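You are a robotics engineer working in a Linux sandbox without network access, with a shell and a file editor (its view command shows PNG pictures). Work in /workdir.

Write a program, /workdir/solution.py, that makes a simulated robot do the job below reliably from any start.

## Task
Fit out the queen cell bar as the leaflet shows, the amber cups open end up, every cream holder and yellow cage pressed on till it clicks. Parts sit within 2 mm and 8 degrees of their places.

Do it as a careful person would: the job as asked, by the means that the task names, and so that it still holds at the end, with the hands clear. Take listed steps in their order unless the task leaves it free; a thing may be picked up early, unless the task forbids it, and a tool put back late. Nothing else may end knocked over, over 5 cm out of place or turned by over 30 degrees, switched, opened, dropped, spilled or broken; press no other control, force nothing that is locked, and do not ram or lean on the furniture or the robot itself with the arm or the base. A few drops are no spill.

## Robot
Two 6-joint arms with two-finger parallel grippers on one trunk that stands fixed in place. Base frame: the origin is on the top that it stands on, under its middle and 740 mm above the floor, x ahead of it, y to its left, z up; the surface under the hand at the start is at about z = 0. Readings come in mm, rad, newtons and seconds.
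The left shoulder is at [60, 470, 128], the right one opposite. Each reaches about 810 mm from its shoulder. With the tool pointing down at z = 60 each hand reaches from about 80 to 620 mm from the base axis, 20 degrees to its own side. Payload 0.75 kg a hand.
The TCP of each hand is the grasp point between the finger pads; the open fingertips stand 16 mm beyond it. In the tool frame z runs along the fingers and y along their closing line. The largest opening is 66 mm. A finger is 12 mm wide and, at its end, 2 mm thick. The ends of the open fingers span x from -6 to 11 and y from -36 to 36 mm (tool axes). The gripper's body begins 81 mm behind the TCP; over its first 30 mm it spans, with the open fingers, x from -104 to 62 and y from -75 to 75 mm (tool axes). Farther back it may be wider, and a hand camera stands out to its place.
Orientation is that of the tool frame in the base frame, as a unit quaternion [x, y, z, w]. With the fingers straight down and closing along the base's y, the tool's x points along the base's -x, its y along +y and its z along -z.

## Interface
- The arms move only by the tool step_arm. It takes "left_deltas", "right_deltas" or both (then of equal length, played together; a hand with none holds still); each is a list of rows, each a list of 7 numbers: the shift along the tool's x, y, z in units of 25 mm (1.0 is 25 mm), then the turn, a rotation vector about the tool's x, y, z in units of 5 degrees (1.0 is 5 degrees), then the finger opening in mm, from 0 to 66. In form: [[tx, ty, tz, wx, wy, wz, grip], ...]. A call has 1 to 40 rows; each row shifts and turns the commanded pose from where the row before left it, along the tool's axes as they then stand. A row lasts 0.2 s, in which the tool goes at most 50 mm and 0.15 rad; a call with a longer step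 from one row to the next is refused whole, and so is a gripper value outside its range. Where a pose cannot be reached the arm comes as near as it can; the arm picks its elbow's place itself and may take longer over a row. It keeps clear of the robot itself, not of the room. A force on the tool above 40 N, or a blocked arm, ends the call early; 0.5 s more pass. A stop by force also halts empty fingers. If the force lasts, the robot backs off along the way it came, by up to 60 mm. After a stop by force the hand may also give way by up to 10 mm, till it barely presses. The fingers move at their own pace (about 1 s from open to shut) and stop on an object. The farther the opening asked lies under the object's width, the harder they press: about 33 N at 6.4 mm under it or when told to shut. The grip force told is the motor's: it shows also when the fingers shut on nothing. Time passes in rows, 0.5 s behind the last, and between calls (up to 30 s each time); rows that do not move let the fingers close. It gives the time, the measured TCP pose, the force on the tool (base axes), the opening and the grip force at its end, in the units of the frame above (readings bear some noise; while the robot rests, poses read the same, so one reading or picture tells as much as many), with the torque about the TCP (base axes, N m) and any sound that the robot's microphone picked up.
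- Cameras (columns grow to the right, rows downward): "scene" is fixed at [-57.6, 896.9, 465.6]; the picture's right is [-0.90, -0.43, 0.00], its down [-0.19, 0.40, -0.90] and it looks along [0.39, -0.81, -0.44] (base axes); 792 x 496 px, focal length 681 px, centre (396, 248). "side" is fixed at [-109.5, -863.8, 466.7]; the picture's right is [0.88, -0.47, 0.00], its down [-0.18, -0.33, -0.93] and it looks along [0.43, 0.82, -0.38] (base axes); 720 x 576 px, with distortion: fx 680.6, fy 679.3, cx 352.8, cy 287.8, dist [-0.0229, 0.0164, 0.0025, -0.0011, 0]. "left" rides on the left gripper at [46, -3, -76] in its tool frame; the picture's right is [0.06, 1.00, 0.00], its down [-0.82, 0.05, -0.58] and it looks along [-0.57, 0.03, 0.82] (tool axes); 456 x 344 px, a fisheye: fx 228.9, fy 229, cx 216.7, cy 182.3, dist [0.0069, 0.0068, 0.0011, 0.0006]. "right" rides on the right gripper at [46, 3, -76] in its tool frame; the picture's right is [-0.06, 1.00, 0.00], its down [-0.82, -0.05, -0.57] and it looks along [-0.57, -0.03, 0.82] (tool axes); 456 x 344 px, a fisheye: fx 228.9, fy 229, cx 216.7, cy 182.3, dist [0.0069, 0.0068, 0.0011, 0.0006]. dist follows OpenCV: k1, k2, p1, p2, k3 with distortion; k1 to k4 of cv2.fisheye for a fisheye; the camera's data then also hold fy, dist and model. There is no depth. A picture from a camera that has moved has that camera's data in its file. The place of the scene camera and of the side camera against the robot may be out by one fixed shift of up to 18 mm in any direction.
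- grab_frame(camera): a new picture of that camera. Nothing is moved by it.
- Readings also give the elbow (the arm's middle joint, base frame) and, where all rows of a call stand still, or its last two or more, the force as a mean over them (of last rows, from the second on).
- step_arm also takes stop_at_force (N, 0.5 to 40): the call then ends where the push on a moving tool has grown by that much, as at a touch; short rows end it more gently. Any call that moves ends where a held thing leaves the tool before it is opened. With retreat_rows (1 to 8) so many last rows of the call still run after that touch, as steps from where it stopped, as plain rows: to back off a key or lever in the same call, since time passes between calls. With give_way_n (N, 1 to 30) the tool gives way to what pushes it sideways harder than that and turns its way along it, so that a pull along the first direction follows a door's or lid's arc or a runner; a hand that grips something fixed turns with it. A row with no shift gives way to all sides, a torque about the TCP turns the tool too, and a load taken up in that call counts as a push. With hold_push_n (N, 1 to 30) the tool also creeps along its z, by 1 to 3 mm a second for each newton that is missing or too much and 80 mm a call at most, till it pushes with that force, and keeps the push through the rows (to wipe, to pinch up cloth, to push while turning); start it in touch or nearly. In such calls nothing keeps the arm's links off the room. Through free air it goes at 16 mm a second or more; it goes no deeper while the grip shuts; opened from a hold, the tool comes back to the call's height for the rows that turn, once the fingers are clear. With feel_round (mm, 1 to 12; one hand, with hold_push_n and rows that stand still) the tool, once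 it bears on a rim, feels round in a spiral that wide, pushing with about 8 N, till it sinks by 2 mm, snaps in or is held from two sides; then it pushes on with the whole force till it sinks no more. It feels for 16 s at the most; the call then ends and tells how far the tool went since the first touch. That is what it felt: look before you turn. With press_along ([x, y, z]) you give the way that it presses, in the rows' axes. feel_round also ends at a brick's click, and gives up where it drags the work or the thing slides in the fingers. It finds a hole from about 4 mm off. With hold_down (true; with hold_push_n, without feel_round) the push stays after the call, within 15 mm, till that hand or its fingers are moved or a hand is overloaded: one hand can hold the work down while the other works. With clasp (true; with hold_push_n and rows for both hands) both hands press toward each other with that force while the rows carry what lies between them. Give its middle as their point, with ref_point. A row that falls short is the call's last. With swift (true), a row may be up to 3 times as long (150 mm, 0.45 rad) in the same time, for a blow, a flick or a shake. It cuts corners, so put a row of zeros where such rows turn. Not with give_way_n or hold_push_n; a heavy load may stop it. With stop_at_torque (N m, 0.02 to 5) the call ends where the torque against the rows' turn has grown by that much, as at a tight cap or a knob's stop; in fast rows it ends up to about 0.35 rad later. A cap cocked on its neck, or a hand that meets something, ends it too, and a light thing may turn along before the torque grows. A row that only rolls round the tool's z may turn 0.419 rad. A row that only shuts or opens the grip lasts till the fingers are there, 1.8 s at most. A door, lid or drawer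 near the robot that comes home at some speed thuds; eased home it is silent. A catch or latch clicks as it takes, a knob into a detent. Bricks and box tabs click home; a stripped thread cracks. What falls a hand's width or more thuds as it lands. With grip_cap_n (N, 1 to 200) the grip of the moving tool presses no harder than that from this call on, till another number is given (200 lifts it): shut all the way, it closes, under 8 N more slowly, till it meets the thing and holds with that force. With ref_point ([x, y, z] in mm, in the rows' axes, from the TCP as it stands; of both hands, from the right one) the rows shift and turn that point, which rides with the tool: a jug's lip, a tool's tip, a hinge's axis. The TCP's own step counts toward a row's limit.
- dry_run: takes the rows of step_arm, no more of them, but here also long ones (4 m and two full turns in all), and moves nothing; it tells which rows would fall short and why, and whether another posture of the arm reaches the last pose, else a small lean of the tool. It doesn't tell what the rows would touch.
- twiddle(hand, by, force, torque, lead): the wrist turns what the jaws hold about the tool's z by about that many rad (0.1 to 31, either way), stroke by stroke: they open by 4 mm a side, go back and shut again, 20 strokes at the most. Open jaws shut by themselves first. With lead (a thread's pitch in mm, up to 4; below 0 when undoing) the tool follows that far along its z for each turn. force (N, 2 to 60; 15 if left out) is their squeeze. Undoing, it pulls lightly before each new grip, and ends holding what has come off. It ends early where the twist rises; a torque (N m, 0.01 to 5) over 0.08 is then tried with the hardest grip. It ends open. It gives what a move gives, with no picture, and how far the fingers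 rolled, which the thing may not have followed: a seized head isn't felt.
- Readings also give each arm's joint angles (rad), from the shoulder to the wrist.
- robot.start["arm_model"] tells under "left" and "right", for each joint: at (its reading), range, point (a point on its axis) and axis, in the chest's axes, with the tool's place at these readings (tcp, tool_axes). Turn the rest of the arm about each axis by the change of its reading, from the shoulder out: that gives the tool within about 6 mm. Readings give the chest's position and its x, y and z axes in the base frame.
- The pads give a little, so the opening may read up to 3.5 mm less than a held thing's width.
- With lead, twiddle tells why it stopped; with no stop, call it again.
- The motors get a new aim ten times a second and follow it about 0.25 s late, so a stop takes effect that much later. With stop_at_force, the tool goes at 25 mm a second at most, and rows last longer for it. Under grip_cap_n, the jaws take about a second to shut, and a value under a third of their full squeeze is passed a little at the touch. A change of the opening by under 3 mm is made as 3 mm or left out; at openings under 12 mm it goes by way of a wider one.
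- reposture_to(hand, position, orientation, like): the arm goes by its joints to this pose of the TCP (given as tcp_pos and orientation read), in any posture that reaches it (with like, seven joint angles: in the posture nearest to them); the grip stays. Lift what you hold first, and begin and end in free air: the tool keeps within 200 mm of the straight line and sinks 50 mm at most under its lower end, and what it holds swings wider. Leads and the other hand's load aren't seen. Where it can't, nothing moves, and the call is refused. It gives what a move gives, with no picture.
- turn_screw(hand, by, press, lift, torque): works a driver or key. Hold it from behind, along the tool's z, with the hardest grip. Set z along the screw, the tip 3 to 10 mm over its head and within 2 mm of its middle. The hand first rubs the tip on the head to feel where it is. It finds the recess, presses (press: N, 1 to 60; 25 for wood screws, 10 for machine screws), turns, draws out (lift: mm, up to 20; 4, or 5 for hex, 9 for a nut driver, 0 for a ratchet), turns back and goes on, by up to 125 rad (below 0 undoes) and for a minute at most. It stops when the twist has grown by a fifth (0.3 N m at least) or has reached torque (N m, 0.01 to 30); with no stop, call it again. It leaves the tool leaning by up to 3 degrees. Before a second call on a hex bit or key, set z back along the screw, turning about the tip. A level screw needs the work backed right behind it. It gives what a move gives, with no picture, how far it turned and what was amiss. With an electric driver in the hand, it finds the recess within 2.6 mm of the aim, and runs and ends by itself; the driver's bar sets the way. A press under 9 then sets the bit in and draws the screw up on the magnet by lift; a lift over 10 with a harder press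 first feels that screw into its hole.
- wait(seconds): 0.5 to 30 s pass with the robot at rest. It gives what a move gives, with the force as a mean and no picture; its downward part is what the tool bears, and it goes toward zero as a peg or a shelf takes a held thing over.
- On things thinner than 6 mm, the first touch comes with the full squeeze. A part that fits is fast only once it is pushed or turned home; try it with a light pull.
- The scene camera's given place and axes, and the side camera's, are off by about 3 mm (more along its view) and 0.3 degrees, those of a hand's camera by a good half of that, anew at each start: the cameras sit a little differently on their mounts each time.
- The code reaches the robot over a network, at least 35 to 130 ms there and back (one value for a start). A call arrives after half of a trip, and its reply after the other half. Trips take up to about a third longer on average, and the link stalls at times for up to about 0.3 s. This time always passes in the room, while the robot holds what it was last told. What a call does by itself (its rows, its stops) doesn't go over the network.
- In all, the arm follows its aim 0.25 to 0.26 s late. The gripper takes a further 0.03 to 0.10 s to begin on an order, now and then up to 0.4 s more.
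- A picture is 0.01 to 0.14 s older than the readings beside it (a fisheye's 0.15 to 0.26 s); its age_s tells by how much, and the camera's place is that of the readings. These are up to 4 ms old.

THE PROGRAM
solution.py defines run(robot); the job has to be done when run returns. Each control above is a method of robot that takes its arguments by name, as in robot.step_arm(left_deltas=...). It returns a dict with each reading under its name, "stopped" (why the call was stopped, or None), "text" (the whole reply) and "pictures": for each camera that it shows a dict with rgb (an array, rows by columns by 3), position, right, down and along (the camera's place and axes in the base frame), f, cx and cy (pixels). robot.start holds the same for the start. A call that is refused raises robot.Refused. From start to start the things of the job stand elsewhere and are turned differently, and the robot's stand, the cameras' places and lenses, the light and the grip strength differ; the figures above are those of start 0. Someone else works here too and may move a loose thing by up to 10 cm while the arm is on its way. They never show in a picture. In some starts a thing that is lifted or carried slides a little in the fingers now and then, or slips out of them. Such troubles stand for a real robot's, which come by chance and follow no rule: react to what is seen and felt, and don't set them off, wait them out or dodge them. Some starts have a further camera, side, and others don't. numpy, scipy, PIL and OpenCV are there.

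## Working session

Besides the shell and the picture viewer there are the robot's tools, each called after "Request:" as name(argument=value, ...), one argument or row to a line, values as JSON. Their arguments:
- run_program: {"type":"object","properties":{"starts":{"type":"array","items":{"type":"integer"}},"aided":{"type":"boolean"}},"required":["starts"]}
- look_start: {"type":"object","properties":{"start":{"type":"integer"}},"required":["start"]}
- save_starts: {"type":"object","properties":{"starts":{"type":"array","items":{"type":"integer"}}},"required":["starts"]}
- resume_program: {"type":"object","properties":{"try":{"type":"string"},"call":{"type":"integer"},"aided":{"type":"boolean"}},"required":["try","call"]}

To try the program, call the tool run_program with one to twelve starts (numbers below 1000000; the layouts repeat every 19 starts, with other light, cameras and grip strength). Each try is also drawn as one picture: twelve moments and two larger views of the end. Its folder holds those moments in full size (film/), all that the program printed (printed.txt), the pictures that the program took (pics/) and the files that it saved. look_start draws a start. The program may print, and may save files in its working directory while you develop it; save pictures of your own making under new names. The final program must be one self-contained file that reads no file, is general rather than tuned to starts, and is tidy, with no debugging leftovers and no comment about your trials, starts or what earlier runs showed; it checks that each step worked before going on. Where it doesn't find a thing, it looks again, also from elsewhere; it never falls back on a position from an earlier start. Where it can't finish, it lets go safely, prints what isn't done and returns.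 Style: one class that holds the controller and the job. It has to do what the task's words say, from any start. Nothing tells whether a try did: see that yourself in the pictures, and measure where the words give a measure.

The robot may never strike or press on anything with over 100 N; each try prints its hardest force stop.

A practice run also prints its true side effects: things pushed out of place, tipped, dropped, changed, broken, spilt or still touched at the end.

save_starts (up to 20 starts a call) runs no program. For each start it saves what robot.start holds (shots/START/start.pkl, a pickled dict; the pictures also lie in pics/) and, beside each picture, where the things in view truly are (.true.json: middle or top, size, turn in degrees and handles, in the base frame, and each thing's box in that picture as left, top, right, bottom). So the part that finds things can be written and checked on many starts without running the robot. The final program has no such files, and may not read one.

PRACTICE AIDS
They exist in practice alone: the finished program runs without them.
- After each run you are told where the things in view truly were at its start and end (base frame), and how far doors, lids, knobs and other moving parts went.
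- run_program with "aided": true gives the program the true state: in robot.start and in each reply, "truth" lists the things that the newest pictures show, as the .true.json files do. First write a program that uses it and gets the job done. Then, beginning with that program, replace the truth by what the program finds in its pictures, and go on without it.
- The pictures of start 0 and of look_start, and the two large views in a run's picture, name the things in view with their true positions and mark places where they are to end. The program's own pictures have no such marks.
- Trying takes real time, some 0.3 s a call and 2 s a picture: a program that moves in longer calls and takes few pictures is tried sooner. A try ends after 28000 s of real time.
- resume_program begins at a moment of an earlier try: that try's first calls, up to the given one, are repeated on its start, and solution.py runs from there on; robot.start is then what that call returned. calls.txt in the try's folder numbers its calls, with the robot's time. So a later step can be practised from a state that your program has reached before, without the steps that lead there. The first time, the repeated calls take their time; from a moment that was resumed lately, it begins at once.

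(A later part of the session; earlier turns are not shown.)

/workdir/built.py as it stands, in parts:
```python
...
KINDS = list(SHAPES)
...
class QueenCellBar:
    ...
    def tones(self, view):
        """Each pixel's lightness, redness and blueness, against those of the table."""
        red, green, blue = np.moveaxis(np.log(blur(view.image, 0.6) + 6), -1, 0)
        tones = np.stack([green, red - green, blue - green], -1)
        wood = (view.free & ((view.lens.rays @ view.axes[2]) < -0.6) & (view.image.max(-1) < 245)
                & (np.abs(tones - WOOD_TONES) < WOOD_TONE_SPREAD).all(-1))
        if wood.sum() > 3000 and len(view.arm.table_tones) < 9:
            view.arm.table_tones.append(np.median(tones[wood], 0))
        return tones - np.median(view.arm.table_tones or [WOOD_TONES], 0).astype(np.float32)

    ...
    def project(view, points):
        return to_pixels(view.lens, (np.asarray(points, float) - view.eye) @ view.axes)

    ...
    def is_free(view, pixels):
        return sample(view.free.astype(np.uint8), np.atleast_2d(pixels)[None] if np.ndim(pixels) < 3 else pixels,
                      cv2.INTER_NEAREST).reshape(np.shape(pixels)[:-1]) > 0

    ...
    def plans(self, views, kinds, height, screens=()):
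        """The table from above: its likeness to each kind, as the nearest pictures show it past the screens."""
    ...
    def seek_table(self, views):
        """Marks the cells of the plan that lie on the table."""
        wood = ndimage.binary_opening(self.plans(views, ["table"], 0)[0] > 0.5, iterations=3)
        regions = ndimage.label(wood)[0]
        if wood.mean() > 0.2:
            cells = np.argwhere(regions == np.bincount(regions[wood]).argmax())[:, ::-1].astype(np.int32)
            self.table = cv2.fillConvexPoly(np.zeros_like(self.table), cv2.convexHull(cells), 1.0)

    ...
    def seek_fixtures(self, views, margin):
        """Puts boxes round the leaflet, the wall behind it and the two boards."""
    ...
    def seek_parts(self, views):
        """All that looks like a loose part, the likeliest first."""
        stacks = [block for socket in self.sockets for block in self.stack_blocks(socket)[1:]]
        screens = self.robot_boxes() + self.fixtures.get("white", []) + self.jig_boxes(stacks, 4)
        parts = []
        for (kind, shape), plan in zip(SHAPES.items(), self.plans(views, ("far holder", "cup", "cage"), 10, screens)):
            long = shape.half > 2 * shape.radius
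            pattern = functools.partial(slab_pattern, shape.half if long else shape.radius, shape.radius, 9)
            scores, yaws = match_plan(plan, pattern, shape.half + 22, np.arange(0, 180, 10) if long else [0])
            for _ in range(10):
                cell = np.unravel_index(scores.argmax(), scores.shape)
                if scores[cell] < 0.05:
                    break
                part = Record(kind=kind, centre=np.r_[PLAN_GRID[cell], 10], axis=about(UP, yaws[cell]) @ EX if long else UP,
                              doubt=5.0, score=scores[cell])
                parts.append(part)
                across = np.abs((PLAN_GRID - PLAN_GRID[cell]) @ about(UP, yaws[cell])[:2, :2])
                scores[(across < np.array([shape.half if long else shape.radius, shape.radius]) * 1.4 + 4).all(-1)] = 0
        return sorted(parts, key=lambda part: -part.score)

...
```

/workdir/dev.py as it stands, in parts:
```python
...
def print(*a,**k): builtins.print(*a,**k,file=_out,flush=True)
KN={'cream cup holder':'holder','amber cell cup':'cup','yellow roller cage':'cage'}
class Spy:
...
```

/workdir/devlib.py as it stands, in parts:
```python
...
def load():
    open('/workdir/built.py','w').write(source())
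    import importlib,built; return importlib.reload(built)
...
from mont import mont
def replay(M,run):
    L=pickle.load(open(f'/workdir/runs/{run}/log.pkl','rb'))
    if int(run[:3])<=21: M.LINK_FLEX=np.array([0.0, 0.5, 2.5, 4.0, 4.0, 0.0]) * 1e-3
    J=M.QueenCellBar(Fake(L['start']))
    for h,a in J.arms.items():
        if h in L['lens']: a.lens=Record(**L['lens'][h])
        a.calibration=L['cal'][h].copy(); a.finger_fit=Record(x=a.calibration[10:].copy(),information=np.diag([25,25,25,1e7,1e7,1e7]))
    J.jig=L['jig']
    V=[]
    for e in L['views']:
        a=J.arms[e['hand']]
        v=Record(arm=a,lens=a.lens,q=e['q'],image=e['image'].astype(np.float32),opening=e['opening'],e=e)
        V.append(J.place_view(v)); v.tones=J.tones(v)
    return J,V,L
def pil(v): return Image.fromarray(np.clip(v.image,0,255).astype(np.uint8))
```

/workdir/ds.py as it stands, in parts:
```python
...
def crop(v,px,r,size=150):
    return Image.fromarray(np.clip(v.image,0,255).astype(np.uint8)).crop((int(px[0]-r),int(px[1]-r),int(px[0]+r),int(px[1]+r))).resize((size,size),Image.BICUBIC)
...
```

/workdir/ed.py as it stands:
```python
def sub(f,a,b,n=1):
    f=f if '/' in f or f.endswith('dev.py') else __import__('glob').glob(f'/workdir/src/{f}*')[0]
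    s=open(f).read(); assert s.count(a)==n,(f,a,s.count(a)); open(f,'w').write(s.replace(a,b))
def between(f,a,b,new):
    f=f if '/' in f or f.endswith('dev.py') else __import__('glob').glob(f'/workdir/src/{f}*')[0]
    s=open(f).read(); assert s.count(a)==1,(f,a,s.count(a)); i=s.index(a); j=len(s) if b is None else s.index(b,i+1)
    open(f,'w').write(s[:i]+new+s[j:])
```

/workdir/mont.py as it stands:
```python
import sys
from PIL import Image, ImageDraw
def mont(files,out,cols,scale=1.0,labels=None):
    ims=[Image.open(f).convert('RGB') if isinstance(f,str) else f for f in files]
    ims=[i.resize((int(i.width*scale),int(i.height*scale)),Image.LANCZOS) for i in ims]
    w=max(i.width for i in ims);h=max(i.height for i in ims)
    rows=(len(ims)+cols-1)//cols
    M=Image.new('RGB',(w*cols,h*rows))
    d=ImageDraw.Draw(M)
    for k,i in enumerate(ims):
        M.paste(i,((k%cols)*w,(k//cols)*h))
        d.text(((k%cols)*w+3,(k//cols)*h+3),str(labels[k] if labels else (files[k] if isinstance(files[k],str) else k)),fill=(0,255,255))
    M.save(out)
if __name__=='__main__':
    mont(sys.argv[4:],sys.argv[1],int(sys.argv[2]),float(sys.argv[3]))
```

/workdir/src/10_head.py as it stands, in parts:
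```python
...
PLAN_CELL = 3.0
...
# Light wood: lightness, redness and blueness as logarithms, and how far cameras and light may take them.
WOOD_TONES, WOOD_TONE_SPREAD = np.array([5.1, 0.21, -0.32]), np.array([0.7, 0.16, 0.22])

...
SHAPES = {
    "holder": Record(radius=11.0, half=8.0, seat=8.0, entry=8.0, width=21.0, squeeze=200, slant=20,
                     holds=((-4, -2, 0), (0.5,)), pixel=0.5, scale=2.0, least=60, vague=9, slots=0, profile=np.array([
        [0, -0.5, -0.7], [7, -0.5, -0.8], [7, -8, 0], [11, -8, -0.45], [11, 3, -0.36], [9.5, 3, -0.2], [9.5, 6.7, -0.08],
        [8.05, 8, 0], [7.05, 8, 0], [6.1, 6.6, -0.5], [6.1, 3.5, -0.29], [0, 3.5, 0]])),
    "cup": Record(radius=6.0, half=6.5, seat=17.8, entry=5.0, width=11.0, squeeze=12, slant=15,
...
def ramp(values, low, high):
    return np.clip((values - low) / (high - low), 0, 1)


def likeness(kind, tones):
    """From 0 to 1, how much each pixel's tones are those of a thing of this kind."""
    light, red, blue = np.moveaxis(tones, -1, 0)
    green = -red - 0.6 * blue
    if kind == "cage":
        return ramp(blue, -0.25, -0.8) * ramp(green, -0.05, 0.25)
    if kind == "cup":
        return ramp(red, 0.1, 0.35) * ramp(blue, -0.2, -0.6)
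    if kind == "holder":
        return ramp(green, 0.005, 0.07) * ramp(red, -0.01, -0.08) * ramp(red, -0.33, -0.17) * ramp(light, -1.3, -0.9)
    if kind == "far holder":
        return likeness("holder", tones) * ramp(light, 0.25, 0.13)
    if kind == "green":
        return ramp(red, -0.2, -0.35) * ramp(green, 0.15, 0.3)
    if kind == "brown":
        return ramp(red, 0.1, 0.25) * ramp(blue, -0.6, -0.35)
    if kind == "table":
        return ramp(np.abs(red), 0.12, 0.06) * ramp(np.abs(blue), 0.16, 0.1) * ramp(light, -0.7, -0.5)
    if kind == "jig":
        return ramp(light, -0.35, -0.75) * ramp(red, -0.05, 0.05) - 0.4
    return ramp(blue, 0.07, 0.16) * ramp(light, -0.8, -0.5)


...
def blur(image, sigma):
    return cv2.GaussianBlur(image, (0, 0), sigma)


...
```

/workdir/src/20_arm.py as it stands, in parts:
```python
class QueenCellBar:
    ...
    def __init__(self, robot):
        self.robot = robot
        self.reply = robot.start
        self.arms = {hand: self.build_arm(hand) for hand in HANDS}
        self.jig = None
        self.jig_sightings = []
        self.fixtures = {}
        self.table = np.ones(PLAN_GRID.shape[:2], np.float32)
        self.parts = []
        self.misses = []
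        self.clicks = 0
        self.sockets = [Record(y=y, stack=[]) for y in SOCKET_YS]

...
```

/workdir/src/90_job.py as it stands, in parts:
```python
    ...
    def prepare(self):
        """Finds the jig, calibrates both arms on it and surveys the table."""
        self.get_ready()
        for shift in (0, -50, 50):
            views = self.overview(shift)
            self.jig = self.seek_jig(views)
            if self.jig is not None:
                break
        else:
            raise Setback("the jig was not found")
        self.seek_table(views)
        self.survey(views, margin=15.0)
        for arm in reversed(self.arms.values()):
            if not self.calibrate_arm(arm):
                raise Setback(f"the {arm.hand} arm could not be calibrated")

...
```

```bash
cd /workdir && for s in 10 11; do echo == $s; grep -E "survey|^# |ident" runs/025_start$s/out.txt | sed -e 's/\[.white.*brown.\]//' -e 's/c[au][-0-9]*,[-0-9]*([0-9.]*)//g' | cut -c1-150 | sed -n '1,2p;9,19p'; done; cat > t15.py <<'E'
from devlib import *
M=load(); from built import *
ims=[]
for run,c in (('025_start10',(241,439,11)),('025_start11',(331,458,8))):
    J,V,L=replay(M,run)
    ov=[v for v in V if v.e['tag']=='overview'][10:20]
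    for v in sorted(ov,key=lambda v:np.linalg.norm(v.eye-c))[:3]:
        p=J.project(v,np.array(c,float)); b=(int(p[0])-30,int(p[1])-30,int(p[0])+30,int(p[1])+30)
        ims.append(pil(v).crop(b))
        ims.append(Image.fromarray((255*likeness('far holder',v.tones)).astype(np.uint8)).convert('RGB').crop(b))
        ims.append(Image.fromarray((255*likeness('holder',v.tones)).astype(np.uint8)).convert('RGB').crop(b))
        print(run,p,J.is_free(v,p),np.median(v.arm.table_tones,0))
mont(ims,'v/a.png',9,3)
E
python3 t15.py
```

```text
== 10
[43 v11] survey       ho135,288(0.21) ho45,84(0.19)    ho324,306(0.16) ho267,342(0.12)
[169 v48] survey     ho342,312(0.44)  ho246,435(0.36) ho156,285(0.35)     ho60,84(0.25)
[266 v70] ident left [155.6 284.4   8.4] tilt 5 az 136 sc 120 lead 120 fill 0.32 T[153 284   8] t0 d[2.6 0.4 0.4]
# [308 v75] t=549 holder [60. 84. 10.] 0.26
[314 v77] ident left [60.9 84.   9.8] tilt 4 az -169 sc 222 lead 222 fill 0.44 T[59 83  8] t0 d[1.9 1.  1.8]
# [352 v82] t=616 holder [279. 354.  10.] 0.22
[358 v84] ident left [273.6 354.9  30.9] tilt 94 az 148 sc -175 lead -175 fill -0.16 T[241 439  11] t21 d[ 32.6 -84.1  19.9]
[394 v94] survey       ho246,432(0.31)    ho285,303(0.22)
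# [394 v94] t=681 holder [285. 303.  10.] 0.22
[401 v96] ident left [289.6 304.7   8.9] tilt 96 az -118 sc -166 lead -166 fill -0.21 T[241 439  11] t21 d[  48.6 -134.3   -2.1]
[437 v106] survey         ho246,432(0.28)  ho285,303(0.22) ho279,354(0.22) ho273,405(0.22)
# [437 v106] t=756 holder [273. 405.  10.] 0.22
[444 v108] ident left [279.  405.8   2.8] tilt 85 az -66 sc -180 lead -180 fill -0.34 T[241 439  11] t21 d[ 38.  -33.2  -8.2]
== 11
[43 v11] survey       ho393,81(0.20)  ho234,390(0.11) ho249,177(0.10) ho321,327(0.10)  
[172 v49] survey       ho378,72(0.33)    ho252,300(0.20) ho585,-720(0.18) ho555,-741(0.16)
# [297 v73] t=545 holder [ 483. -741.   10.] 0.20
[303 v75] ident right [ 494.2 -771.9   -7.9] tilt 82 az 180 sc -171 lead -171 fill -0.19 T[250  25  42] t3 d[ 244.2 -796.9  -49.9]
[340 v85] survey          ho483,-741(0.20) ho252,300(0.19) ho594,-726(0.19) ho339,174(0.17) ho327,381(0.14)
# [340 v85] t=621 holder [ 594. -726.   10.] 0.19
[347 v87] ident right [ 610.5 -734.7   22. ] tilt 84 az -21 sc -242 lead -242 fill -2.23 T[250  25  42] t3 d[ 360.5 -759.7  -20. ]
[384 v97] survey          ho585,-717(0.23) ho252,300(0.20) ho288,261(0.18) ho237,171(0.17) ho225,375(0.17)
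# [384 v97] t=703 holder [288. 261.  10.] 0.18
[391 v99] ident left [287.8 253.6  15.9] tilt 2 az 141 sc 454 lead 169 fill 0.39 T[289 253  13] t0 d[-1.2  0.6  2.9]
# [428 v104] t=770 holder [237. 171.  10.] 0.17
[434 v106] ident left [242.7 174.7  29.4] tilt 93 az 1 sc -173 lead -173 fill -0.60 T[312 302  13] t0 d[ -69.3 -127.3   16.4]
[470 v116] survey          ho588,-720(0.23) ho252,297(0.21) ho480,-741(0.17) ho561,-741(0.17) ho315,309(0.17)
025_start10 [215.85 -39.68] False [ 5.14  0.25 -0.32]
025_start10 [228.02  78.98] True [ 5.14  0.25 -0.32]
025_start10 [376.    -4.38] False [ 5.14  0.25 -0.32]
025_start11 [224.39  15.28] True [ 5.06  0.12 -0.25]
025_start11 [235.23 129.48] True [ 5.06  0.12 -0.25]
025_start11 [371.7   45.61] True [ 5.06  0.12 -0.25]
```

View /workdir/v/a.png

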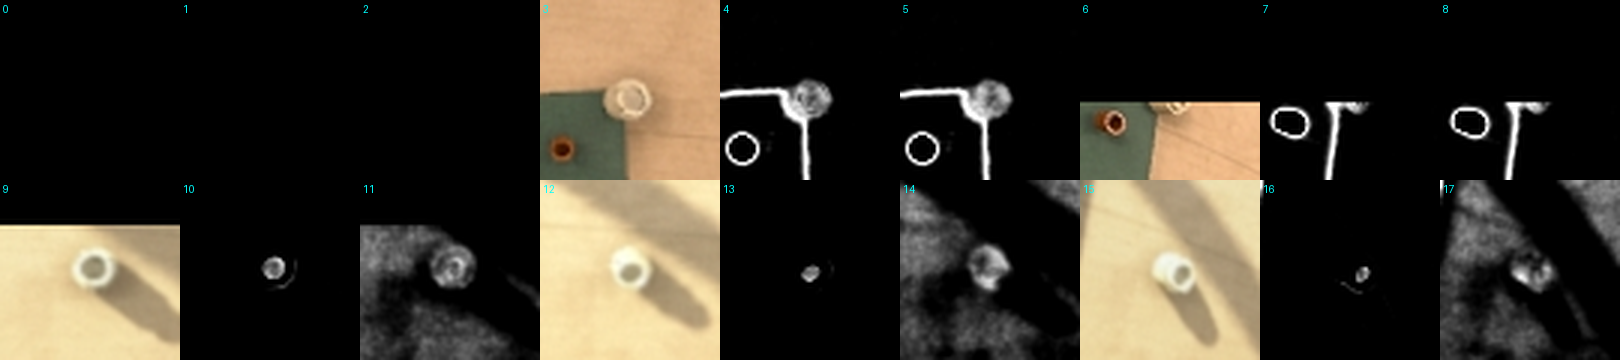

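```bash
cd /workdir && grep -E "^# |ident|Looking" runs/025_start10/out.txt | sed -n '3,5p' | cut -c1-150; cat > t16.py <<'E'
from devlib import *
M=load(); from built import *
ims=[]
J,V,L=replay(M,'025_start11')
for i in (2,3,4,7,8,9): ims.append(pil(V[i]))
c=np.array((331,458,8.))
ov=[v for v in V if v.e['tag']=='overview'][10:20]
v=sorted(ov,key=lambda v:np.linalg.norm(v.eye-c))[1]; p=J.project(v,c).astype(int)
print(v.image[p[1]-3,p[0]-12:p[0]+13].astype(int).T)
print(v.image[p[1]+2,p[0]-12:p[0]+13].astype(int).T)
print(v.image[p[1]-20,p[0]-12:p[0]+30:2].astype(int).T)
J,V,L=replay(M,'025_start10')
for i in (61,62,63):
    ims.append(pil(V[i]))
mont(ims,'v/a.png',3,.9)
E
python3 t16.py
```

```text
# [217 v56] t=414 holder [246. 435.  10.] 0.36
[223 v58] ident left [243.2 435.9   8.3] tilt 92 az -145 sc 22 lead 12 fill 0.09 T[241 439  11] t21 d[ 2.2 -3.1 -2.7]
Looking again: no holder is where one seemed to be.
[[242 242 241 241 239 241 252 247 245 250 245 240 234 236 243 251 250 235 205 182 189 207 219 227 232]
 [221 219 217 217 219 227 243 244 244 250 246 238 231 232 238 244 242 223 188 162 166 182 192 200 205]
 [167 164 162 163 168 185 211 220 225 232 225 212 200 197 200 202 196 178 144 119 123 137 146 152 155]]
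[[238 238 236 236 232 231 237 244 227 188 167 162 162 169 191 221 239 223 184 154 151 156 159 162 167]
 [211 212 210 209 206 208 221 235 220 182 158 152 152 160 184 216 233 214 171 138 132 137 138 142 145]
 [156 157 156 155 153 156 174 195 186 148 124 117 115 125 152 190 209 187 141 106 100 103 106 106 108]]
[[227 212 201 193 184 177 181 183 184 185 186 188 187 187 188 192 200 215 229 238 250]
 [204 188 177 170 162 156 160 161 163 164 165 168 166 166 167 169 177 191 204 216 230]
 [156 145 137 132 125 122 127 128 130 130 131 134 133 132 132 133 138 148 157 165 178]]
```

View /workdir/v/a.png

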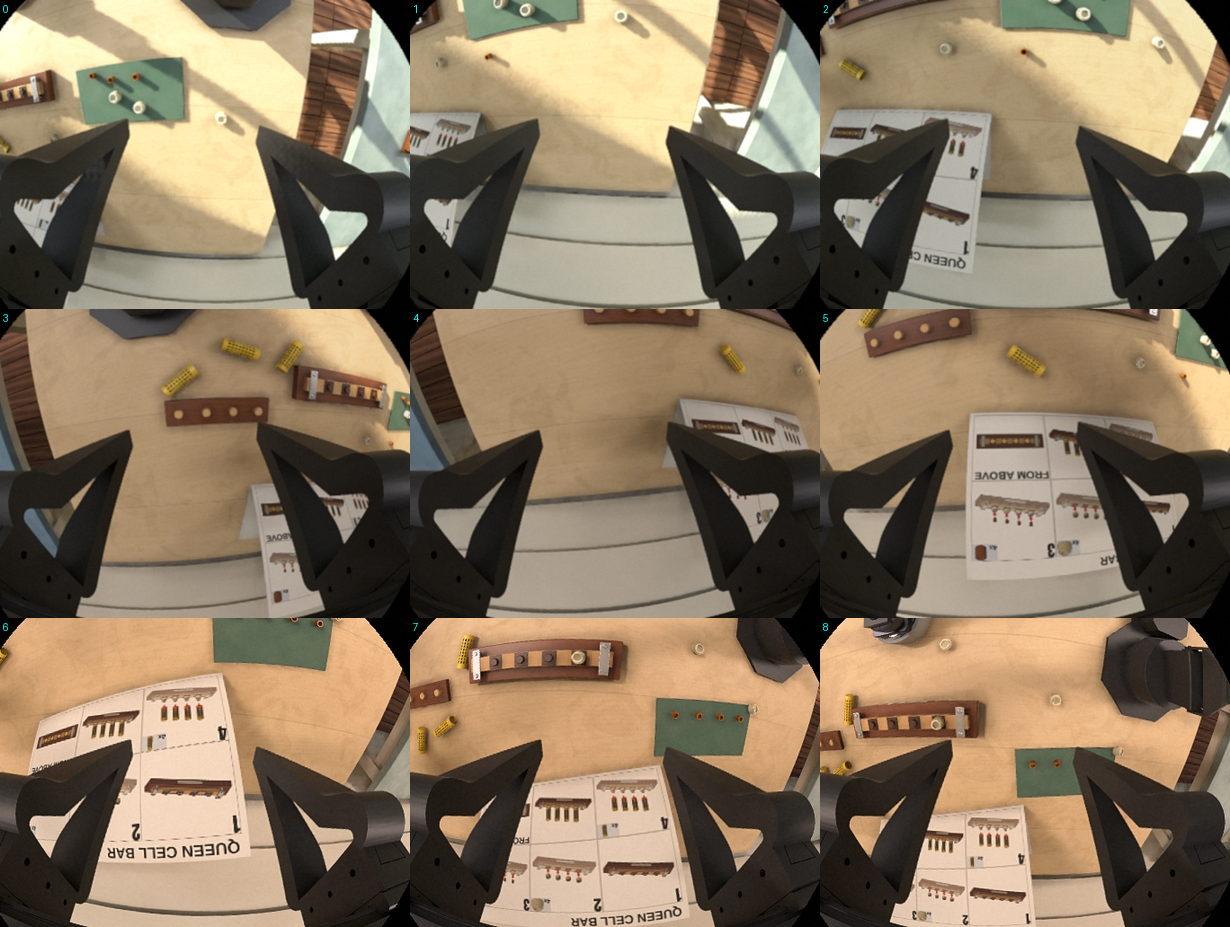

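```bash
cd /workdir && cat > t17.py <<'E'
# far detection benchmark
from devlib import *
M=load(); from built import *
import built
KN={'cream cup holder':'holder','amber cell cup':'cup','yellow roller cage':'cage'}
runs=sorted(r[5:] for r in glob.glob('runs/02[3-9]_start*')+glob.glob('runs/0[3-9]?_start*') if os.path.exists(r+'/log.pkl'))
if len(sys.argv)>1: runs=[r for r in runs if eval(sys.argv[1])]
def groups(L):
    G=[];cur=[]
    for i,e in enumerate(L['views']):
        if e['tag']=='overview': cur.append(i)
        elif cur: G.append(cur); cur=[]
    return G
tot={k:[] for k in KINDS}
for run in runs:
    L=pickle.load(open(f'runs/{run}/log.pkl','rb')); G=groups(L)
    if len(G)<2: continue
    g=G[1][:10]
    J,V,L=replay(M,run,list(range(12))+g)
    views=[V[i] for i in g]
    J.seek_table(views); J.seek_fixtures(views,2.0)
    T={}
    for e in L['views'][:g[-1]+1]:
        for n,t in enumerate(e['truth']):
            if t['name'] in KN: T[(t['name'],tuple(np.round(np.array(t['centre'])/8)))]=t
    P=J.seek_parts(views); out=[]
    for k in KINDS:
        tr=[np.array(t['centre']) for t in T.values() if KN[t['name']]==k]
        ps=[p for p in P if p.kind==k]
        ok=[min(np.linalg.norm((p.centre-c)[:2]) for c in tr)<18 for p in ps]
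        weak=min([p.score for p,o in zip(ps,ok) if o][:4]) if sum(ok)>=4 else 0
        fs=[p for p,o in zip(ps,ok) if not o]
        tot[k].append((weak,fs[0].score if fs else 0))
        out.append('%s %.2f/%.2f%s'%(k[:2],*tot[k][-1],'@%d,%d'%tuple(fs[0].centre[:2]) if fs and fs[0].score>weak*.6 else ''))
    print(run,' '.join(out))
for k in KINDS: a=np.array(tot[k]); print(k,'weak',np.sort(a[:,0])[:5],'false',np.sort(a[:,1])[::-1][:5],'inversions',(a[:,0]<a[:,1]).sum())
E
python3 - <<'E'
s=open('devlib.py').read()
s=s.replace("def replay(M,run):","def replay(M,run,only=None):").replace("    for e in L['views']:\n        a=J.arms","    for i,e in enumerate(L['views']):\n        if only is not None and i not in only: V.append(None); continue\n        a=J.arms")
open('devlib.py','w').write(s)
E
time python3 t17.py
```

```text
023_start0 ho 0.25/0.23@270,258 cu 0.20/0.00 ca 0.49/0.10
024_start1 ho 0.30/0.22@261,300 cu 0.23/0.00 ca 0.49/0.12
024_start2 ho 0.26/0.21@228,123 cu 0.14/0.00 ca 0.53/0.11
024_start3 ho 0.26/0.24@315,174 cu 0.08/0.00 ca 0.52/0.13
025_start10 ho 0.22/0.22@285,303 cu 0.26/0.00 ca 0.43/0.12
025_start11 ho 0.00/0.25@486,-729 cu 0.27/0.00 ca 0.47/0.11
025_start12 ho 0.29/0.23@180,306 cu 0.11/0.14@384,-723 ca 0.53/0.12
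025_start13 ho 0.29/0.22@297,207 cu 0.22/0.07 ca 0.48/0.13
025_start14 ho 0.33/0.23@276,120 cu 0.14/0.00 ca 0.36/0.10
025_start15 ho 0.32/0.23@291,183 cu 0.11/0.00 ca 0.48/0.10
025_start4 ho 0.30/0.25@246,219 cu 0.16/0.00 ca 0.44/0.12
025_start5 ho 0.37/0.21 cu 0.30/0.00 ca 0.40/0.11
025_start6 ho 0.28/0.20@261,195 cu 0.25/0.00 ca 0.54/0.11
025_start7 ho 0.31/0.23@189,120 cu 0.17/0.00 ca 0.51/0.13
025_start8 ho 0.28/0.21@336,51 cu 0.25/0.00 ca 0.46/0.12
025_start9 ho 0.26/0.26@171,279 cu 0.00/0.00 ca 0.51/0.12
holder weak [0.   0.22 0.25 0.26 0.26] false [0.26 0.25 0.25 0.24 0.23] inversions 2
cup weak [0.   0.08 0.11 0.11 0.14] false [0.14 0.07 0.   0.   0.  ] inversions 1
cage weak [0.36 0.4  0.43 0.44 0.46] false [0.13 0.13 0.13 0.12 0.12] inversions 0
real	1m22.955s
user	1m18.312s
sys	0m4.290s
```

```bash
cd /workdir && python3 - <<'E'
from ed import *
sub('30','''        red, green, blue = np.moveaxis(np.log(blur(view.image, 0.6) + 6), -1, 0)
''','''        image, room = blur(view.image, 0.6), 256.0 - HIGHLIGHT_KNEE
        image = np.minimum(image, HIGHLIGHT_KNEE) + room * np.arctanh(np.maximum(image - HIGHLIGHT_KNEE, 0) / room)
        red, green, blue = np.moveaxis(np.log(image + 6), -1, 0)
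''')
sub('10','''WOOD_TONES, WOOD''','''HIGHLIGHT_KNEE = 205
WOOD_TONES, WOOD''')
sub('10','''        return likeness("holder", tones) * ramp(light, 0.25, 0.13)
''','''        return cv2.morphologyEx(blur(likeness("holder", tones), 0.6), cv2.MORPH_OPEN, cv2.getStructuringElement(cv2.MORPH_ELLIPSE, (5, 5)))
''')
E
cat > t18.py <<'E'
from devlib import *
M=load(); from built import *
ims=[]
for run,c,kind in (('025_start11',(331,458,8),'holder'),('025_start11',(480,-741,8),'holder'),('024_start3',(324,72,6),'cup'),('025_start9',(122,195,6),'cup'),('025_start15',(250,209,6),'cup'),('025_start12',(307,129,7),'cup'),('025_start12',(384,-723,7),'cup')):
    L=pickle.load(open(f'runs/{run}/log.pkl','rb')); g=[i for i,e in enumerate(L['views']) if e['tag']=='overview'][10:20]
    J,V,L=replay(M,run,list(range(12))+g); c=np.array(c,float)
    ov=[V[i] for i in g if J.is_free(V[i],J.project(V[i],c))]
    for v in (sorted(ov,key=lambda v:np.linalg.norm(v.eye-c))*3)[:3]:
        p=J.project(v,c); b=(int(p[0])-20,int(p[1])-20,int(p[0])+20,int(p[1])+20)
        ims.append(pil(v).crop(b))
        ims.append(Image.fromarray((255*likeness('far holder' if kind=='holder' else kind,v.tones)).astype(np.uint8)).convert('RGB').crop(b))
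    if kind=='cup': print(run,c,np.median(v.arm.table_tones,0),v.tones[int(p[1])-1:int(p[1])+2,int(p[0])].ravel())
mont(ims,'v/a.png',12,3)
E
python3 t18.py; python3 t17.py
```

```text
024_start3 [324.  72.   6.] [ 5.07  0.17 -0.28] [-0.49  0.31 -0.3  -0.49  0.31 -0.3  -0.56  0.31 -0.3 ]
025_start9 [122. 195.   6.] [ 5.19  0.19 -0.27] [-0.28  0.15 -0.05 -0.29  0.16 -0.05 -0.3   0.16 -0.05]
025_start15 [250. 209.   6.] [ 5.17  0.18 -0.28] [-0.38  0.26 -0.27 -0.38  0.24 -0.23 -0.33  0.18 -0.15]
025_start12 [307. 129.   7.] [ 5.2   0.23 -0.33] [-0.96  0.37 -0.54 -1.12  0.44 -0.74 -1.23  0.48 -0.88]
025_start12 [ 384. -723.    7.] [ 5.2   0.23 -0.33] [-2.11  0.44 -0.46 -2.28  0.52 -0.48 -2.06  0.39 -0.28]
023_start0 ho 0.21/0.18@372,-489 cu 0.20/0.00 ca 0.49/0.10
024_start1 ho 0.24/0.00 cu 0.23/0.00 ca 0.49/0.12
024_start2 ho 0.21/0.00 cu 0.14/0.00 ca 0.53/0.11
024_start3 ho 0.24/0.07 cu 0.08/0.00 ca 0.52/0.13
025_start10 ho 0.19/0.12@564,-678 cu 0.26/0.00 ca 0.43/0.12
025_start11 ho 0.22/0.23@486,-729 cu 0.27/0.00 ca 0.47/0.11
025_start12 ho 0.28/0.05 cu 0.11/0.13@384,-723 ca 0.53/0.12
025_start13 ho 0.27/0.05 cu 0.22/0.07 ca 0.48/0.13
025_start14 ho 0.30/0.06 cu 0.14/0.06 ca 0.36/0.10
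025_start15 ho 0.30/0.05 cu 0.11/0.00 ca 0.48/0.10
025_start4 ho 0.31/0.39@96,-678 cu 0.16/0.00 ca 0.44/0.12
025_start5 ho 0.42/0.10 cu 0.29/0.00 ca 0.40/0.11
025_start6 ho 0.29/0.00 cu 0.25/0.07 ca 0.54/0.11
025_start7 ho 0.28/0.12 cu 0.17/0.00 ca 0.51/0.13
025_start8 ho 0.31/0.11 cu 0.25/0.00 ca 0.46/0.12
025_start9 ho 0.29/0.06 cu 0.00/0.00 ca 0.51/0.12
holder weak [0.19 0.21 0.21 0.22 0.24] false [0.39 0.23 0.18 0.12 0.12] inversions 2
cup weak [0.   0.08 0.11 0.11 0.14] false [0.13 0.07 0.07 0.06 0.  ] inversions 1
cage weak [0.36 0.4  0.43 0.44 0.46] false [0.13 0.13 0.13 0.12 0.12] inversions 0
```

View /workdir/v/a.png

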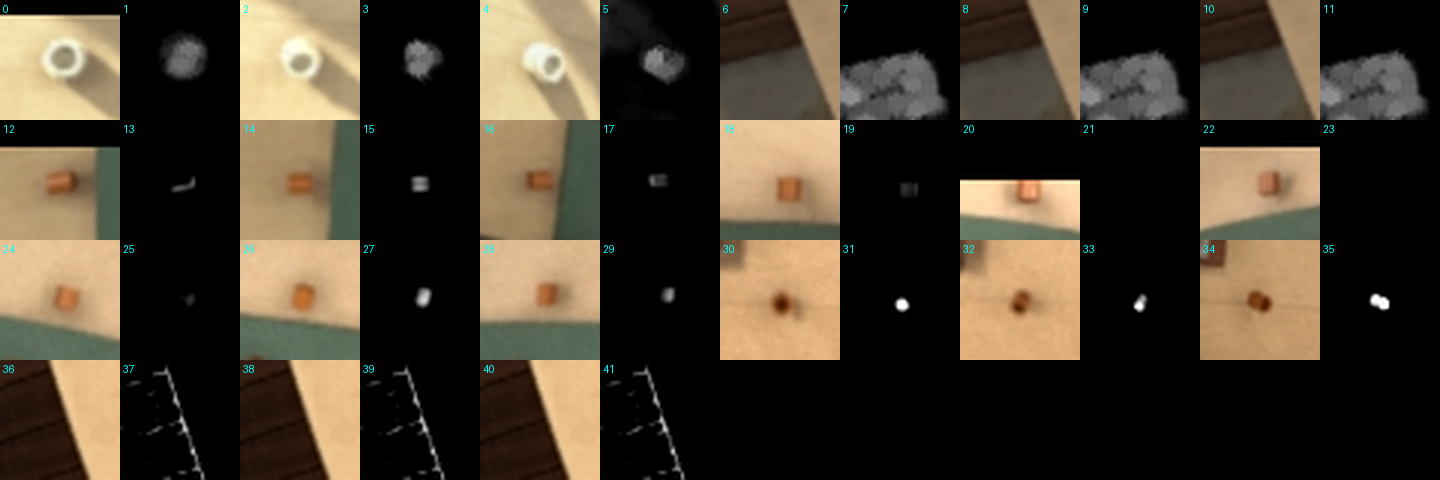

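```bash
cd /workdir && python3 - <<'E'
from ed import *
sub('10','''    if kind == "holder":
        return ramp(green''','''    if kind == "far cup":
        return np.maximum(likeness("cup", tones), ramp(red, 0.07, 0.2) * ramp(light, -0.8, -0.55))
    if kind == "holder":
        return ramp(green''')
sub('60','''        parts = []
        for (kind, shape), plan in zip(SHAPES.items(), self.plans(views, ("far holder", "cup", "cage"), 10, screens)):
''','''        *plans, wood, green = self.plans(views, ("far holder", "far cup", "cage", "table", "green"), 10, screens)
        parts, setting = [], 0.25 + 0.75 * ramp(blur(np.minimum(wood + green, 1), 20 / PLAN_CELL), 0.3, 0.65)
        for (kind, shape), plan in zip(SHAPES.items(), plans):
''')
sub('60','''            for _ in range(10):
                cell''','''            scores *= setting
            for _ in range(10):
                cell''')
sub('60','if scores[cell] < 0.05:','if scores[cell] < 0.03:')
E
python3 t17.py
```

```text
023_start0 ho 0.21/0.18@369,-489 cu 0.23/0.11 ca 0.29/0.10
024_start1 ho 0.24/0.00 cu 0.25/0.14 ca 0.30/0.12
024_start2 ho 0.21/0.04 cu 0.15/0.16@243,-531 ca 0.35/0.11
024_start3 ho 0.24/0.05 cu 0.28/0.16 ca 0.00/0.19@165,-228
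025_start10 ho 0.19/0.05 cu 0.31/0.10 ca 0.15/0.12@381,-324
025_start11 ho 0.22/0.13 cu 0.40/0.18 ca 0.22/0.11
025_start12 ho 0.28/0.05 cu 0.15/0.19@159,597 ca 0.25/0.12
025_start13 ho 0.27/0.04 cu 0.23/0.15@600,-669 ca 0.24/0.13
025_start14 ho 0.30/0.06 cu 0.22/0.21@393,-477 ca 0.00/0.12@204,-525
025_start15 ho 0.30/0.05 cu 0.27/0.13 ca 0.34/0.10
025_start4 ho 0.31/0.29@96,-678 cu 0.25/0.20@123,-189 ca 0.19/0.12@342,-372
025_start5 ho 0.42/0.08 cu 0.32/0.28@300,561 ca 0.27/0.11
025_start6 ho 0.29/0.04 cu 0.28/0.27@330,-561 ca 0.35/0.11
025_start7 ho 0.28/0.08 cu 0.18/0.16@309,-459 ca 0.30/0.13
025_start8 ho 0.31/0.07 cu 0.27/0.17@96,51 ca 0.24/0.12
025_start9 ho 0.29/0.04 cu 0.18/0.15@129,-183 ca 0.00/0.26@237,-273
holder weak [0.19 0.21 0.21 0.22 0.24] false [0.29 0.18 0.13 0.08 0.08] inversions 0
cup weak [0.15 0.15 0.18 0.18 0.22] false [0.28 0.27 0.21 0.2  0.19] inversions 2
cage weak [0.   0.   0.   0.15 0.19] false [0.26 0.19 0.13 0.13 0.12] inversions 3
```

```bash
cd /workdir && c() { sed -e 's/\[.white.*brown.\]//' -e 's/ fill [-0-9.]*//' | cut -c1-${1:-190}; }; echo == 12; grep -B3 -m1 "out of reach" runs/025_start12/out.txt | c; echo == 14; sed -n '/^\[79[0-9] /,/^\[103/p' runs/025_start14/out.txt | c 170 | tail -32
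```

```text
== 12
   press 0:0.2,1.0,-1.9/3
[795 v151] sits True [ 0.1 -0.1  0.4] t5 sc 398
[795 v151] SEATED cup -75.0 T[ 250 -125   52] t0 d[ 1.1 -1.3 -0.5]
Looking again: a place is out of reach.
== 14
[1080 v214] SEATED cup -75.0 T[ 250 -225   51] t0 d[ 2.3 -1.8  0.5]
Looking again: no cup is to be seen.
[1117 v224] survey  ca192,-375(0.61) ca402,-450(0.60) ca225,-549(0.38) ca240,-462(0.37)
Looking again: no cup is to be seen.
[1153 v234] survey  ca402,-450(0.61) ca192,-375(0.59) ca240,-462(0.38) ca225,-549(0.34)
Looking again: no cup is to be seen.
[1189 v244] survey  ca402,-450(0.61) ca192,-375(0.59) ca240,-462(0.36) ca225,-549(0.36)
Looking again: no cup is to be seen.
[1225 v254] survey  ca402,-450(0.61) ca192,-375(0.59) ca237,-459(0.39) ca225,-546(0.35)
Looking again: no cup is to be seen.
[1261 v264] survey  ca402,-450(0.61) ca192,-375(0.60) ca240,-462(0.37) ca225,-549(0.36)
Looking again: no cup is to be seen.
[1297 v274] survey  ca402,-450(0.60) ca192,-375(0.58) ca240,-462(0.38) ca225,-549(0.35)
Looking again: no cup is to be seen.
[1333 v284] survey  ca402,-450(0.61) ca192,-375(0.60) ca240,-462(0.38) ca225,-549(0.38)
Looking again: no cup is to be seen.
Traceback (most recent call last):
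  File "solution.py", line 1670, in run
    d.work()
    ~~~~~~^^
  File "solution.py", line 1580, in work
    self.fit_all(kind)
    ~~~~~~~~~~~~^^^^^^
  File "solution.py", line 1564, in fit_all
    self.survey(self.overview())
    ~~~~~~~~~~~^^^^^^^^^^^^^^^^^
  File "solution.py", line 1633, in survey
    if s.nsurv>14: raise RuntimeError('too many surveys')
                   ^^^^^^^^^^^^^^^^^^^^^^^^^^^^^^^^^^^^^^
RuntimeError: too many surveys

END calls 1369 views 295 t 2058 real 1373 cpu 170 [2, 1, 2, 2]
```

```bash
cd /workdir && c() { sed -e 's/\[.white.*brown.\]//' -e 's/ fill [-0-9.]*//' -e 's/; the commanded.*//' -e 's/ca[-0-9]*,[-0-9]*([0-9.]*)//g' | cut -c1-${1:-190}; }; n=$(grep -n "does not sit" runs/025_start14/out.txt | cut -d: -f1); sed -n "$((n-9)),$((n+38))p" runs/025_start14/out.txt | grep -v '^$' | c 150
```

```text
[661 v129] jig NOFIT
[661 v129]    gap [ 0.7  4.2 12.4] seat [252.3 -76.8  51.5] 
[674 v130] held [-1.   0.  17.5] d [ 1.   0.1 -0.7] lean 15.0/15.0 op 11.0 sc 212 sw5/243 T[252 -78  64] t4 d[ 2.6 -0.4 -0.5] 
[674 v130]    gap [ 0.7 -1.9 13. ] seat [252.3 -76.   50.8] n99 sh0.71
[686 v131] held [-2.2 -0.1 19.9] d [-0.3 -0.   1.7] lean 15.0/15.0 op 11.0 sc 169 sw7/212 T[252 -76  60] t3 d[ 1.6 -0.1 -2.6] 
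[686 v131]    gap [-0.2  0.2  6.7] seat [252.2 -75.9  50.9] n91 sh0.66
   press 0:-0.4,-0.4,-0.3/8
[695 v132] sits False [-1.   0.3  1.1] t31 sc 331
[698 v133] sits False [-0.7  0.2  1.2] t32 sc 389
A cup does not sit right; it is taken up again.
[698 v133] SEATED cup 75.0 T[249 -75  53] t34 d[ 3.3 -1.8 -1.5]
# [698 v133] t=1055 cup [252.3 -76.8  51.5] 2.00
[704 v135] ident left [248.2 -75.6  51.9] tilt 2 az 85 sc 278 lead 37 T[249 -75  53] t34 d[-0.8 -0.6 -1.1]
[707 v136] ident left [250.  -76.5  51.5] tilt 18 az 153 sc 385 lead 99 T[249 -75  53] t34 d[ 1.  -1.5 -1.5]
[714 v138] ident right [250.4 -75.9  53.5] tilt 23 az 169 sc 456 lead 131 T[249 -75  53] t34 d[ 1.4 -0.9  0.5]
[714 v138] move right lift -4.5 h-11 p15 op27 c0.7 lean 8 -> S25 h0 tilt 0 c0.5
[717 v139] pregrasp shift [-0.1 -0.6  0. ] sc 321 T[249 -75  53] t34 d[ 1.3 -1.5  0.5]
[730 v140] held [ 4.1  0.  18. ] d [0.5 0.  0.8] lean 17.1/8.1 op 11.0 sc 301 sw9/301 T[248 -74  83] t34 d[ 2.2 -1.6  1.1] lw[0.9 0.5 0.5]
[733 v141] held [ 4.1 -0.  17.7] d [ 0.  -0.1 -0.3] lean 17.1/17.1 op 11.0 sc 219 sw3/226 T[ 250 -126   81] t11 d[ 2.6 -1.7  1.1] 
[733 v141]    gap [ 0.9 -0.4 31.7] seat [ 252.7 -127.2   50.8] n166 sh0.82
[741 v142] held [ 3.6 -0.1 19.7] d [-0.5 -0.1  1.7] lean 17.1/17.1 op 11.0 sc 272 sw0/271 T[ 250 -125   58] t2 d[ 3.2 -2.7 -1.4] 
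[741 v142]    gap [ 0.3 -0.1  6.2] seat [ 252.5 -127.3   50.8] n123 sh0.85
   press 0:0.1,0.5,0.7/2
[748 v143] sits True [0.5 0.1 0.2] t3 sc 404
[748 v143] SEATED cup 25.0 T[ 250 -125   51] t0 d[ 2.3 -1.8  0.5]
# [748 v143] t=1134 cup [276. 120.  10.] 0.25
[754 v145] ident right [272.  119.1  12.9] tilt 1 az -61 sc 586 lead 168 T[271 121  12] t0 d[ 1.  -1.9  0.9]
[754 v145] move right lift 1.4 h60 p15 op27 c1.1 lean -15 -> S75 h0 tilt 0 c0.4
[757 v146] pregrasp shift [-0.  -0.4  0. ] sc 395 T[271 121  12] t0 d[ 1.  -2.3  0.9]
[770 v147] held [ 6.4 -0.2 20. ] d [ 1.3 -0.2 -0.2] lean -14.6/-14.6 op 11.0 sc 270 sw0/267 T[270 122  40] t0 d[ 1.4 -2.3  0.3] lw[ 0.2  0.2 -2.7]
[773 v148] held [ 6.5 -0.1 19.2] d [ 0.   0.2 -0.8] lean -14.6/-14.6 op 11.0 sc 288 sw1/288 T[249 -75  78] t0 d[ 1.8 -1.6  1.2] 
[773 v148]    gap [-2.3  0.5 27.5] seat [252.7 -76.9  51.6] n174 sh0.91
[782 v149] held [ 6.7  0.1 18.6] d [ 0.3  0.3 -1.4] lean -14.6/-14.6 op 11.0 sc 276 sw1/276 T[251 -75  59] t1 d[ 1.4 -1.7  2.3] 
[782 v149]    gap [-0.7 -0.2  9.7] seat [252.8 -76.7  51.5] n137 sh0.88
[785 v150] held [ 6.4  0.1 19.1] d [ 0.   0.3 -0.9] lean -14.6/-14.6 op 11.0 sc 268 sw1/268 T[252 -74  59] t0 d[ 2.  -1.9  1.1] 
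[785 v150]    gap [0.8 0.6 8.6] seat [252.7 -76.6  51.5] n145 sh0.92
[790 v151] held [ 6.4  0.1 19.1] d [ 0.   0.3 -0.8] lean -14.6/-14.6 op 11.0 sc 273 sw0/273 T[251 -75  58] t0 d[ 1.9 -1.   1.8] 
[790 v151]    gap [-0.2  0.4  8.7] seat [252.7 -76.6  51.4] n138 sh0.89
   press 0:-1.3,0.4,-0.0/6
[800 v152] sits True [0.4 0.3 1. ] t4 sc 297
[800 v152] SEATED cup 75.0 T[250 -75  52] t1 d[ 2.3 -1.8 -0.5]
# [800 v152] t=1196 cup [267. 240.  10.] 0.22
[807 v154] ident left [267.4 241.1  10.3] tilt 1 az -144 sc 549 lead 356 T[265 242  12] t0 d[ 2.4 -0.9 -1.7]
[807 v154] move left lift -1.2 h-160 p-0 op27 c0.2 lean 0 -> [156.  87.] h140 tilt 0 c4.2
[810 v155] pregrasp shift [-0.6 -0.4  0. ] sc 403 T[265 242  12] t0 d[ 1.8 -1.3 -1.7]
```

```bash
cd /workdir && c() { sed -e 's/\[.white.*brown.\]//' -e 's/ fill [-0-9.]*//' -e 's/; the commanded.*//' -e 's/ca[-0-9]*,[-0-9]*([0-9.]*)//g' | cut -c1-${1:-190}; }; n=$(grep -n "does not sit" runs/025_start14/out.txt | cut -d: -f1); sed -n "$((n+39)),$((n+76))p" runs/025_start14/out.txt | grep -v '^$' | c 150; grep -h -B1 "does not sit" runs/025_start{6,7,13}/out.txt | c; grep -h -B6 "does not sit" runs/025_start{6,7,13}/out.txt | grep -E "held|press" | c
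```

```text
[816 v156] held [ 0.5  0.1 17.5] d [-1.8  0.1  0.1] lean 0.0/0.0 op 11.3 sc 200 sw1/205 T[264 244  37] t0 d[ 0.5 -1.7 -3.5] lw[-0.1 -0.4  0.1]
[819 v157] held [ 0.7 -0.1 17.2] d [ 0.2 -0.1 -0.4] lean 0.0/0.0 op 11.3 sc 172 sw1/175 T[154  88  42] t0 d[ 0.6 -1.3 -3. ] 
[823 v157] down [156.1  87.2   6.5] [ 0. -0.  1.] lw[-0.1 -0.2  0.2]
# [825 v157] t=1243 cup [156.1  87.2   6.5] 1.00
[831 v159] ident left [158.2  84.9   5.3] tilt 0 az 53 sc 577 lead 257 T[157  87   7] t0 d[ 1.2 -2.1 -1.7]
[838 v161] ident right [158.4  84.8   9. ] tilt 2 az -136 sc 508 lead 285 T[157  87   7] t0 d[ 1.4 -2.2  2. ]
[838 v161] move right lift 2.5 h-240 p-0 op27 c0.4 lean 0 -> S-25 h-180 tilt 0 c0.5
[841 v162] pregrasp shift [-0.7 -0.1  0. ] sc 217 T[157  87   7] t0 d[ 0.7 -2.3  2. ]
[847 v162] missed op 0.0 lw[0.3 0.1 0.3]
Looking again: the fingers did not get the cup.
[886 v172] survey      cu171,-18(0.13) cu150,78(0.10)
# [886 v172] t=1349 cup [171. -18.  10.] 0.13
[892 v174] ident right [169.2 -16.9   8.5] tilt 1 az -99 sc 567 lead 264 T[168 -15   7] t0 d[ 1.2 -1.9  1.5]
[892 v174] move right lift 2.0 h80 p-0 op27 c0.3 lean 0 -> S-25 h0 tilt 0 c0.4
[895 v175] pregrasp shift [-0.1  0.1  0. ] sc 255 T[168 -15   7] t0 d[ 1.1 -1.9  1.5]
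[903 v176] held [ 1.9  0.1 18.2] d [-0.6  0.1  1. ] lean -0.1/-0.1 op 11.0 sc 121 sw1/121 T[168 -17  33] t0 d[ 1.2 -0.9 -0.3] lw[ 0.4 -0.1  0.3]
[906 v177] held [ 2.1  0.  19.1] d [ 0.2 -0.1  0.9] lean -0.1/-0.1 op 11.0 sc 184 sw0/182 T[ 251 -174   80] t0 d[ 2.9 -2.   0.5] 
[906 v177]    gap [ 0.6  0.6 29.7] seat [ 253.1 -176.8   50.9] n178 sh0.82
[911 v178] held [ 2.  -0.2 18.7] d [ 0.1 -0.3  0.5] lean -0.1/-0.1 op 11.0 sc 72 sw4/73 T[ 250 -175   58] t0 d[ 3.  -1.9  0.4] 
[911 v178]    gap [ 0.5 -0.   7.8] seat [ 252.5 -176.9   51. ] n134 sh0.88
      >> 913 stopped in row 1 (right hand): the held thing left the tool
Looking again: the right arm stopped: stopped in row 1 (right hand): the held thing left the tool
[950 v188] survey      cu150,78(0.09)
# [950 v188] t=1444 cup [150.  78.  10.] 0.09
[956 v190] ident right [148.4  77.1   8.5] tilt 0 az -73 sc 573 lead 234 T[147  79   7] t0 d[ 1.4 -1.9  1.5]
[956 v190] move right lift 2.0 h80 p-0 op27 c0.4 lean 0 -> S-25 h0 tilt 0 c0.4
[959 v191] pregrasp shift [-0.   0.1  0. ] sc 236 T[147  79   7] t0 d[ 1.4 -1.8  1.5]
[973 v192] held [ 2.9  0.2 16.4] d [1.2 0.2 0.3] lean 0.1/0.1 op 11.0 sc 125 sw1/124 T[149  82  36] t0 d[ 0.9 -3.   2.5] lw[-0.5  0.9  1.4]
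[976 v193] held [ 2.8 -0.  15.9] d [-0.1 -0.3 -0.5] lean 0.1/0.1 op 11.0 sc 137 sw4/139 T[ 250 -173   80] t0 d[ 2.4 -2.2  3.3] 
[976 v193]    gap [-0.7  1.9 32.8] seat [ 252.9 -177.    50.9] n189 sh0.87
[982 v194] held [ 2.5 -0.  10. ] d [-0.4 -0.3 -6.4] lean 0.1/0.1 op 11.0 sc 97 sw2/98 T[ 251 -175   63] t2 d[ 2.8 -2.   2.3] 
[982 v194]    gap [ 0.7  0.2 14.3] seat [ 252.8 -177.1   51. ] n134 sh0.89
[995 v195] held [2.  0.2 6.2] d [ -0.9  -0.  -10.2] lean 0.1/0.1 op 11.3 sc 118 sw0/124 T[ 251 -175   65] t1 d[ 3.  -1.6  1.4] 
[995 v195]    gap [ 1.   0.6 15.7] seat [ 252.7 -177.1   50.9] n132 sh0.94
      >> 996 stopped in row 2 (right hand): the force on the tool passed its limit at 44 N (the readings are from after the stop)
[557 v109] sits False [0.5 1.2 0.5] t16 sc 403
A cup does not sit right; it is taken up again.
--
[616 v120] sits False [-2.5  0.1 -0.5] t26 sc 161
A cup does not sit right; it is taken up again.
--
[692 v142] sits False [-0.5  0.3  0.6] t32 sc 336
A cup does not sit right; it is taken up again.
--
[556 v104] sits False [0.2 0.  0.3] t17 sc 244
A cup does not sit right; it is taken up again.
--
[595 v114] sits False [ 0.8 -0.6  0.5] t34 sc 366
A cup does not sit right; it is taken up again.
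[546 v107] held [ 6.6 -0.1 16.5] d [ 0.2 -0.1 -1.1] lean -15.1/-15.1 op 11.1 sc 143 sw6/166 T[ 249 -126   58] t5 d[1.5 1.2 0.1] 
   press 0:0.4,0.4,-0.2/10
[604 v118] held [ 2.6 -0.2 19. ] d [-0.1  0.   0.4] lean -0.1/-0.1 op 11.1 sc 83 sw1/86 T[ 252 -175   59] t20 d[-0.7  1.5  0.7] 
   press 0:-1.4,0.1,-0.7/12
[677 v140] held [ 0.3 -0.3 16. ] d [ 0.  -0.   0.6] lean -15.1/-15.1 op 11.3 sc 294 sw2/293 T[ 303 -125   62] t1 d[-0.9 -0.8 -2.9] 
   press 0:0.1,0.5,1.7/12
[541 v102] held [ 7.2 -0.1 17.4] d [ 0.4  0.1 -1.8] lean -15.6/-15.6 op 11.2 sc 271 sw1/273 T[301 -76  60] t1 d[2.9 3.  1.8] 
   press 0:-0.2,0.2,-1.9/-0
[585 v112] held [ 0.9 -0.4 19.1] d [-0.3 -0.3  1.2] lean 14.9/14.9 op 11.0 sc 141 sw2/153 T[ 298 -125   64] t12 d[ 5.4  1.3 -5.8] 
   press 0:0.4,0.0,0.1/3
```

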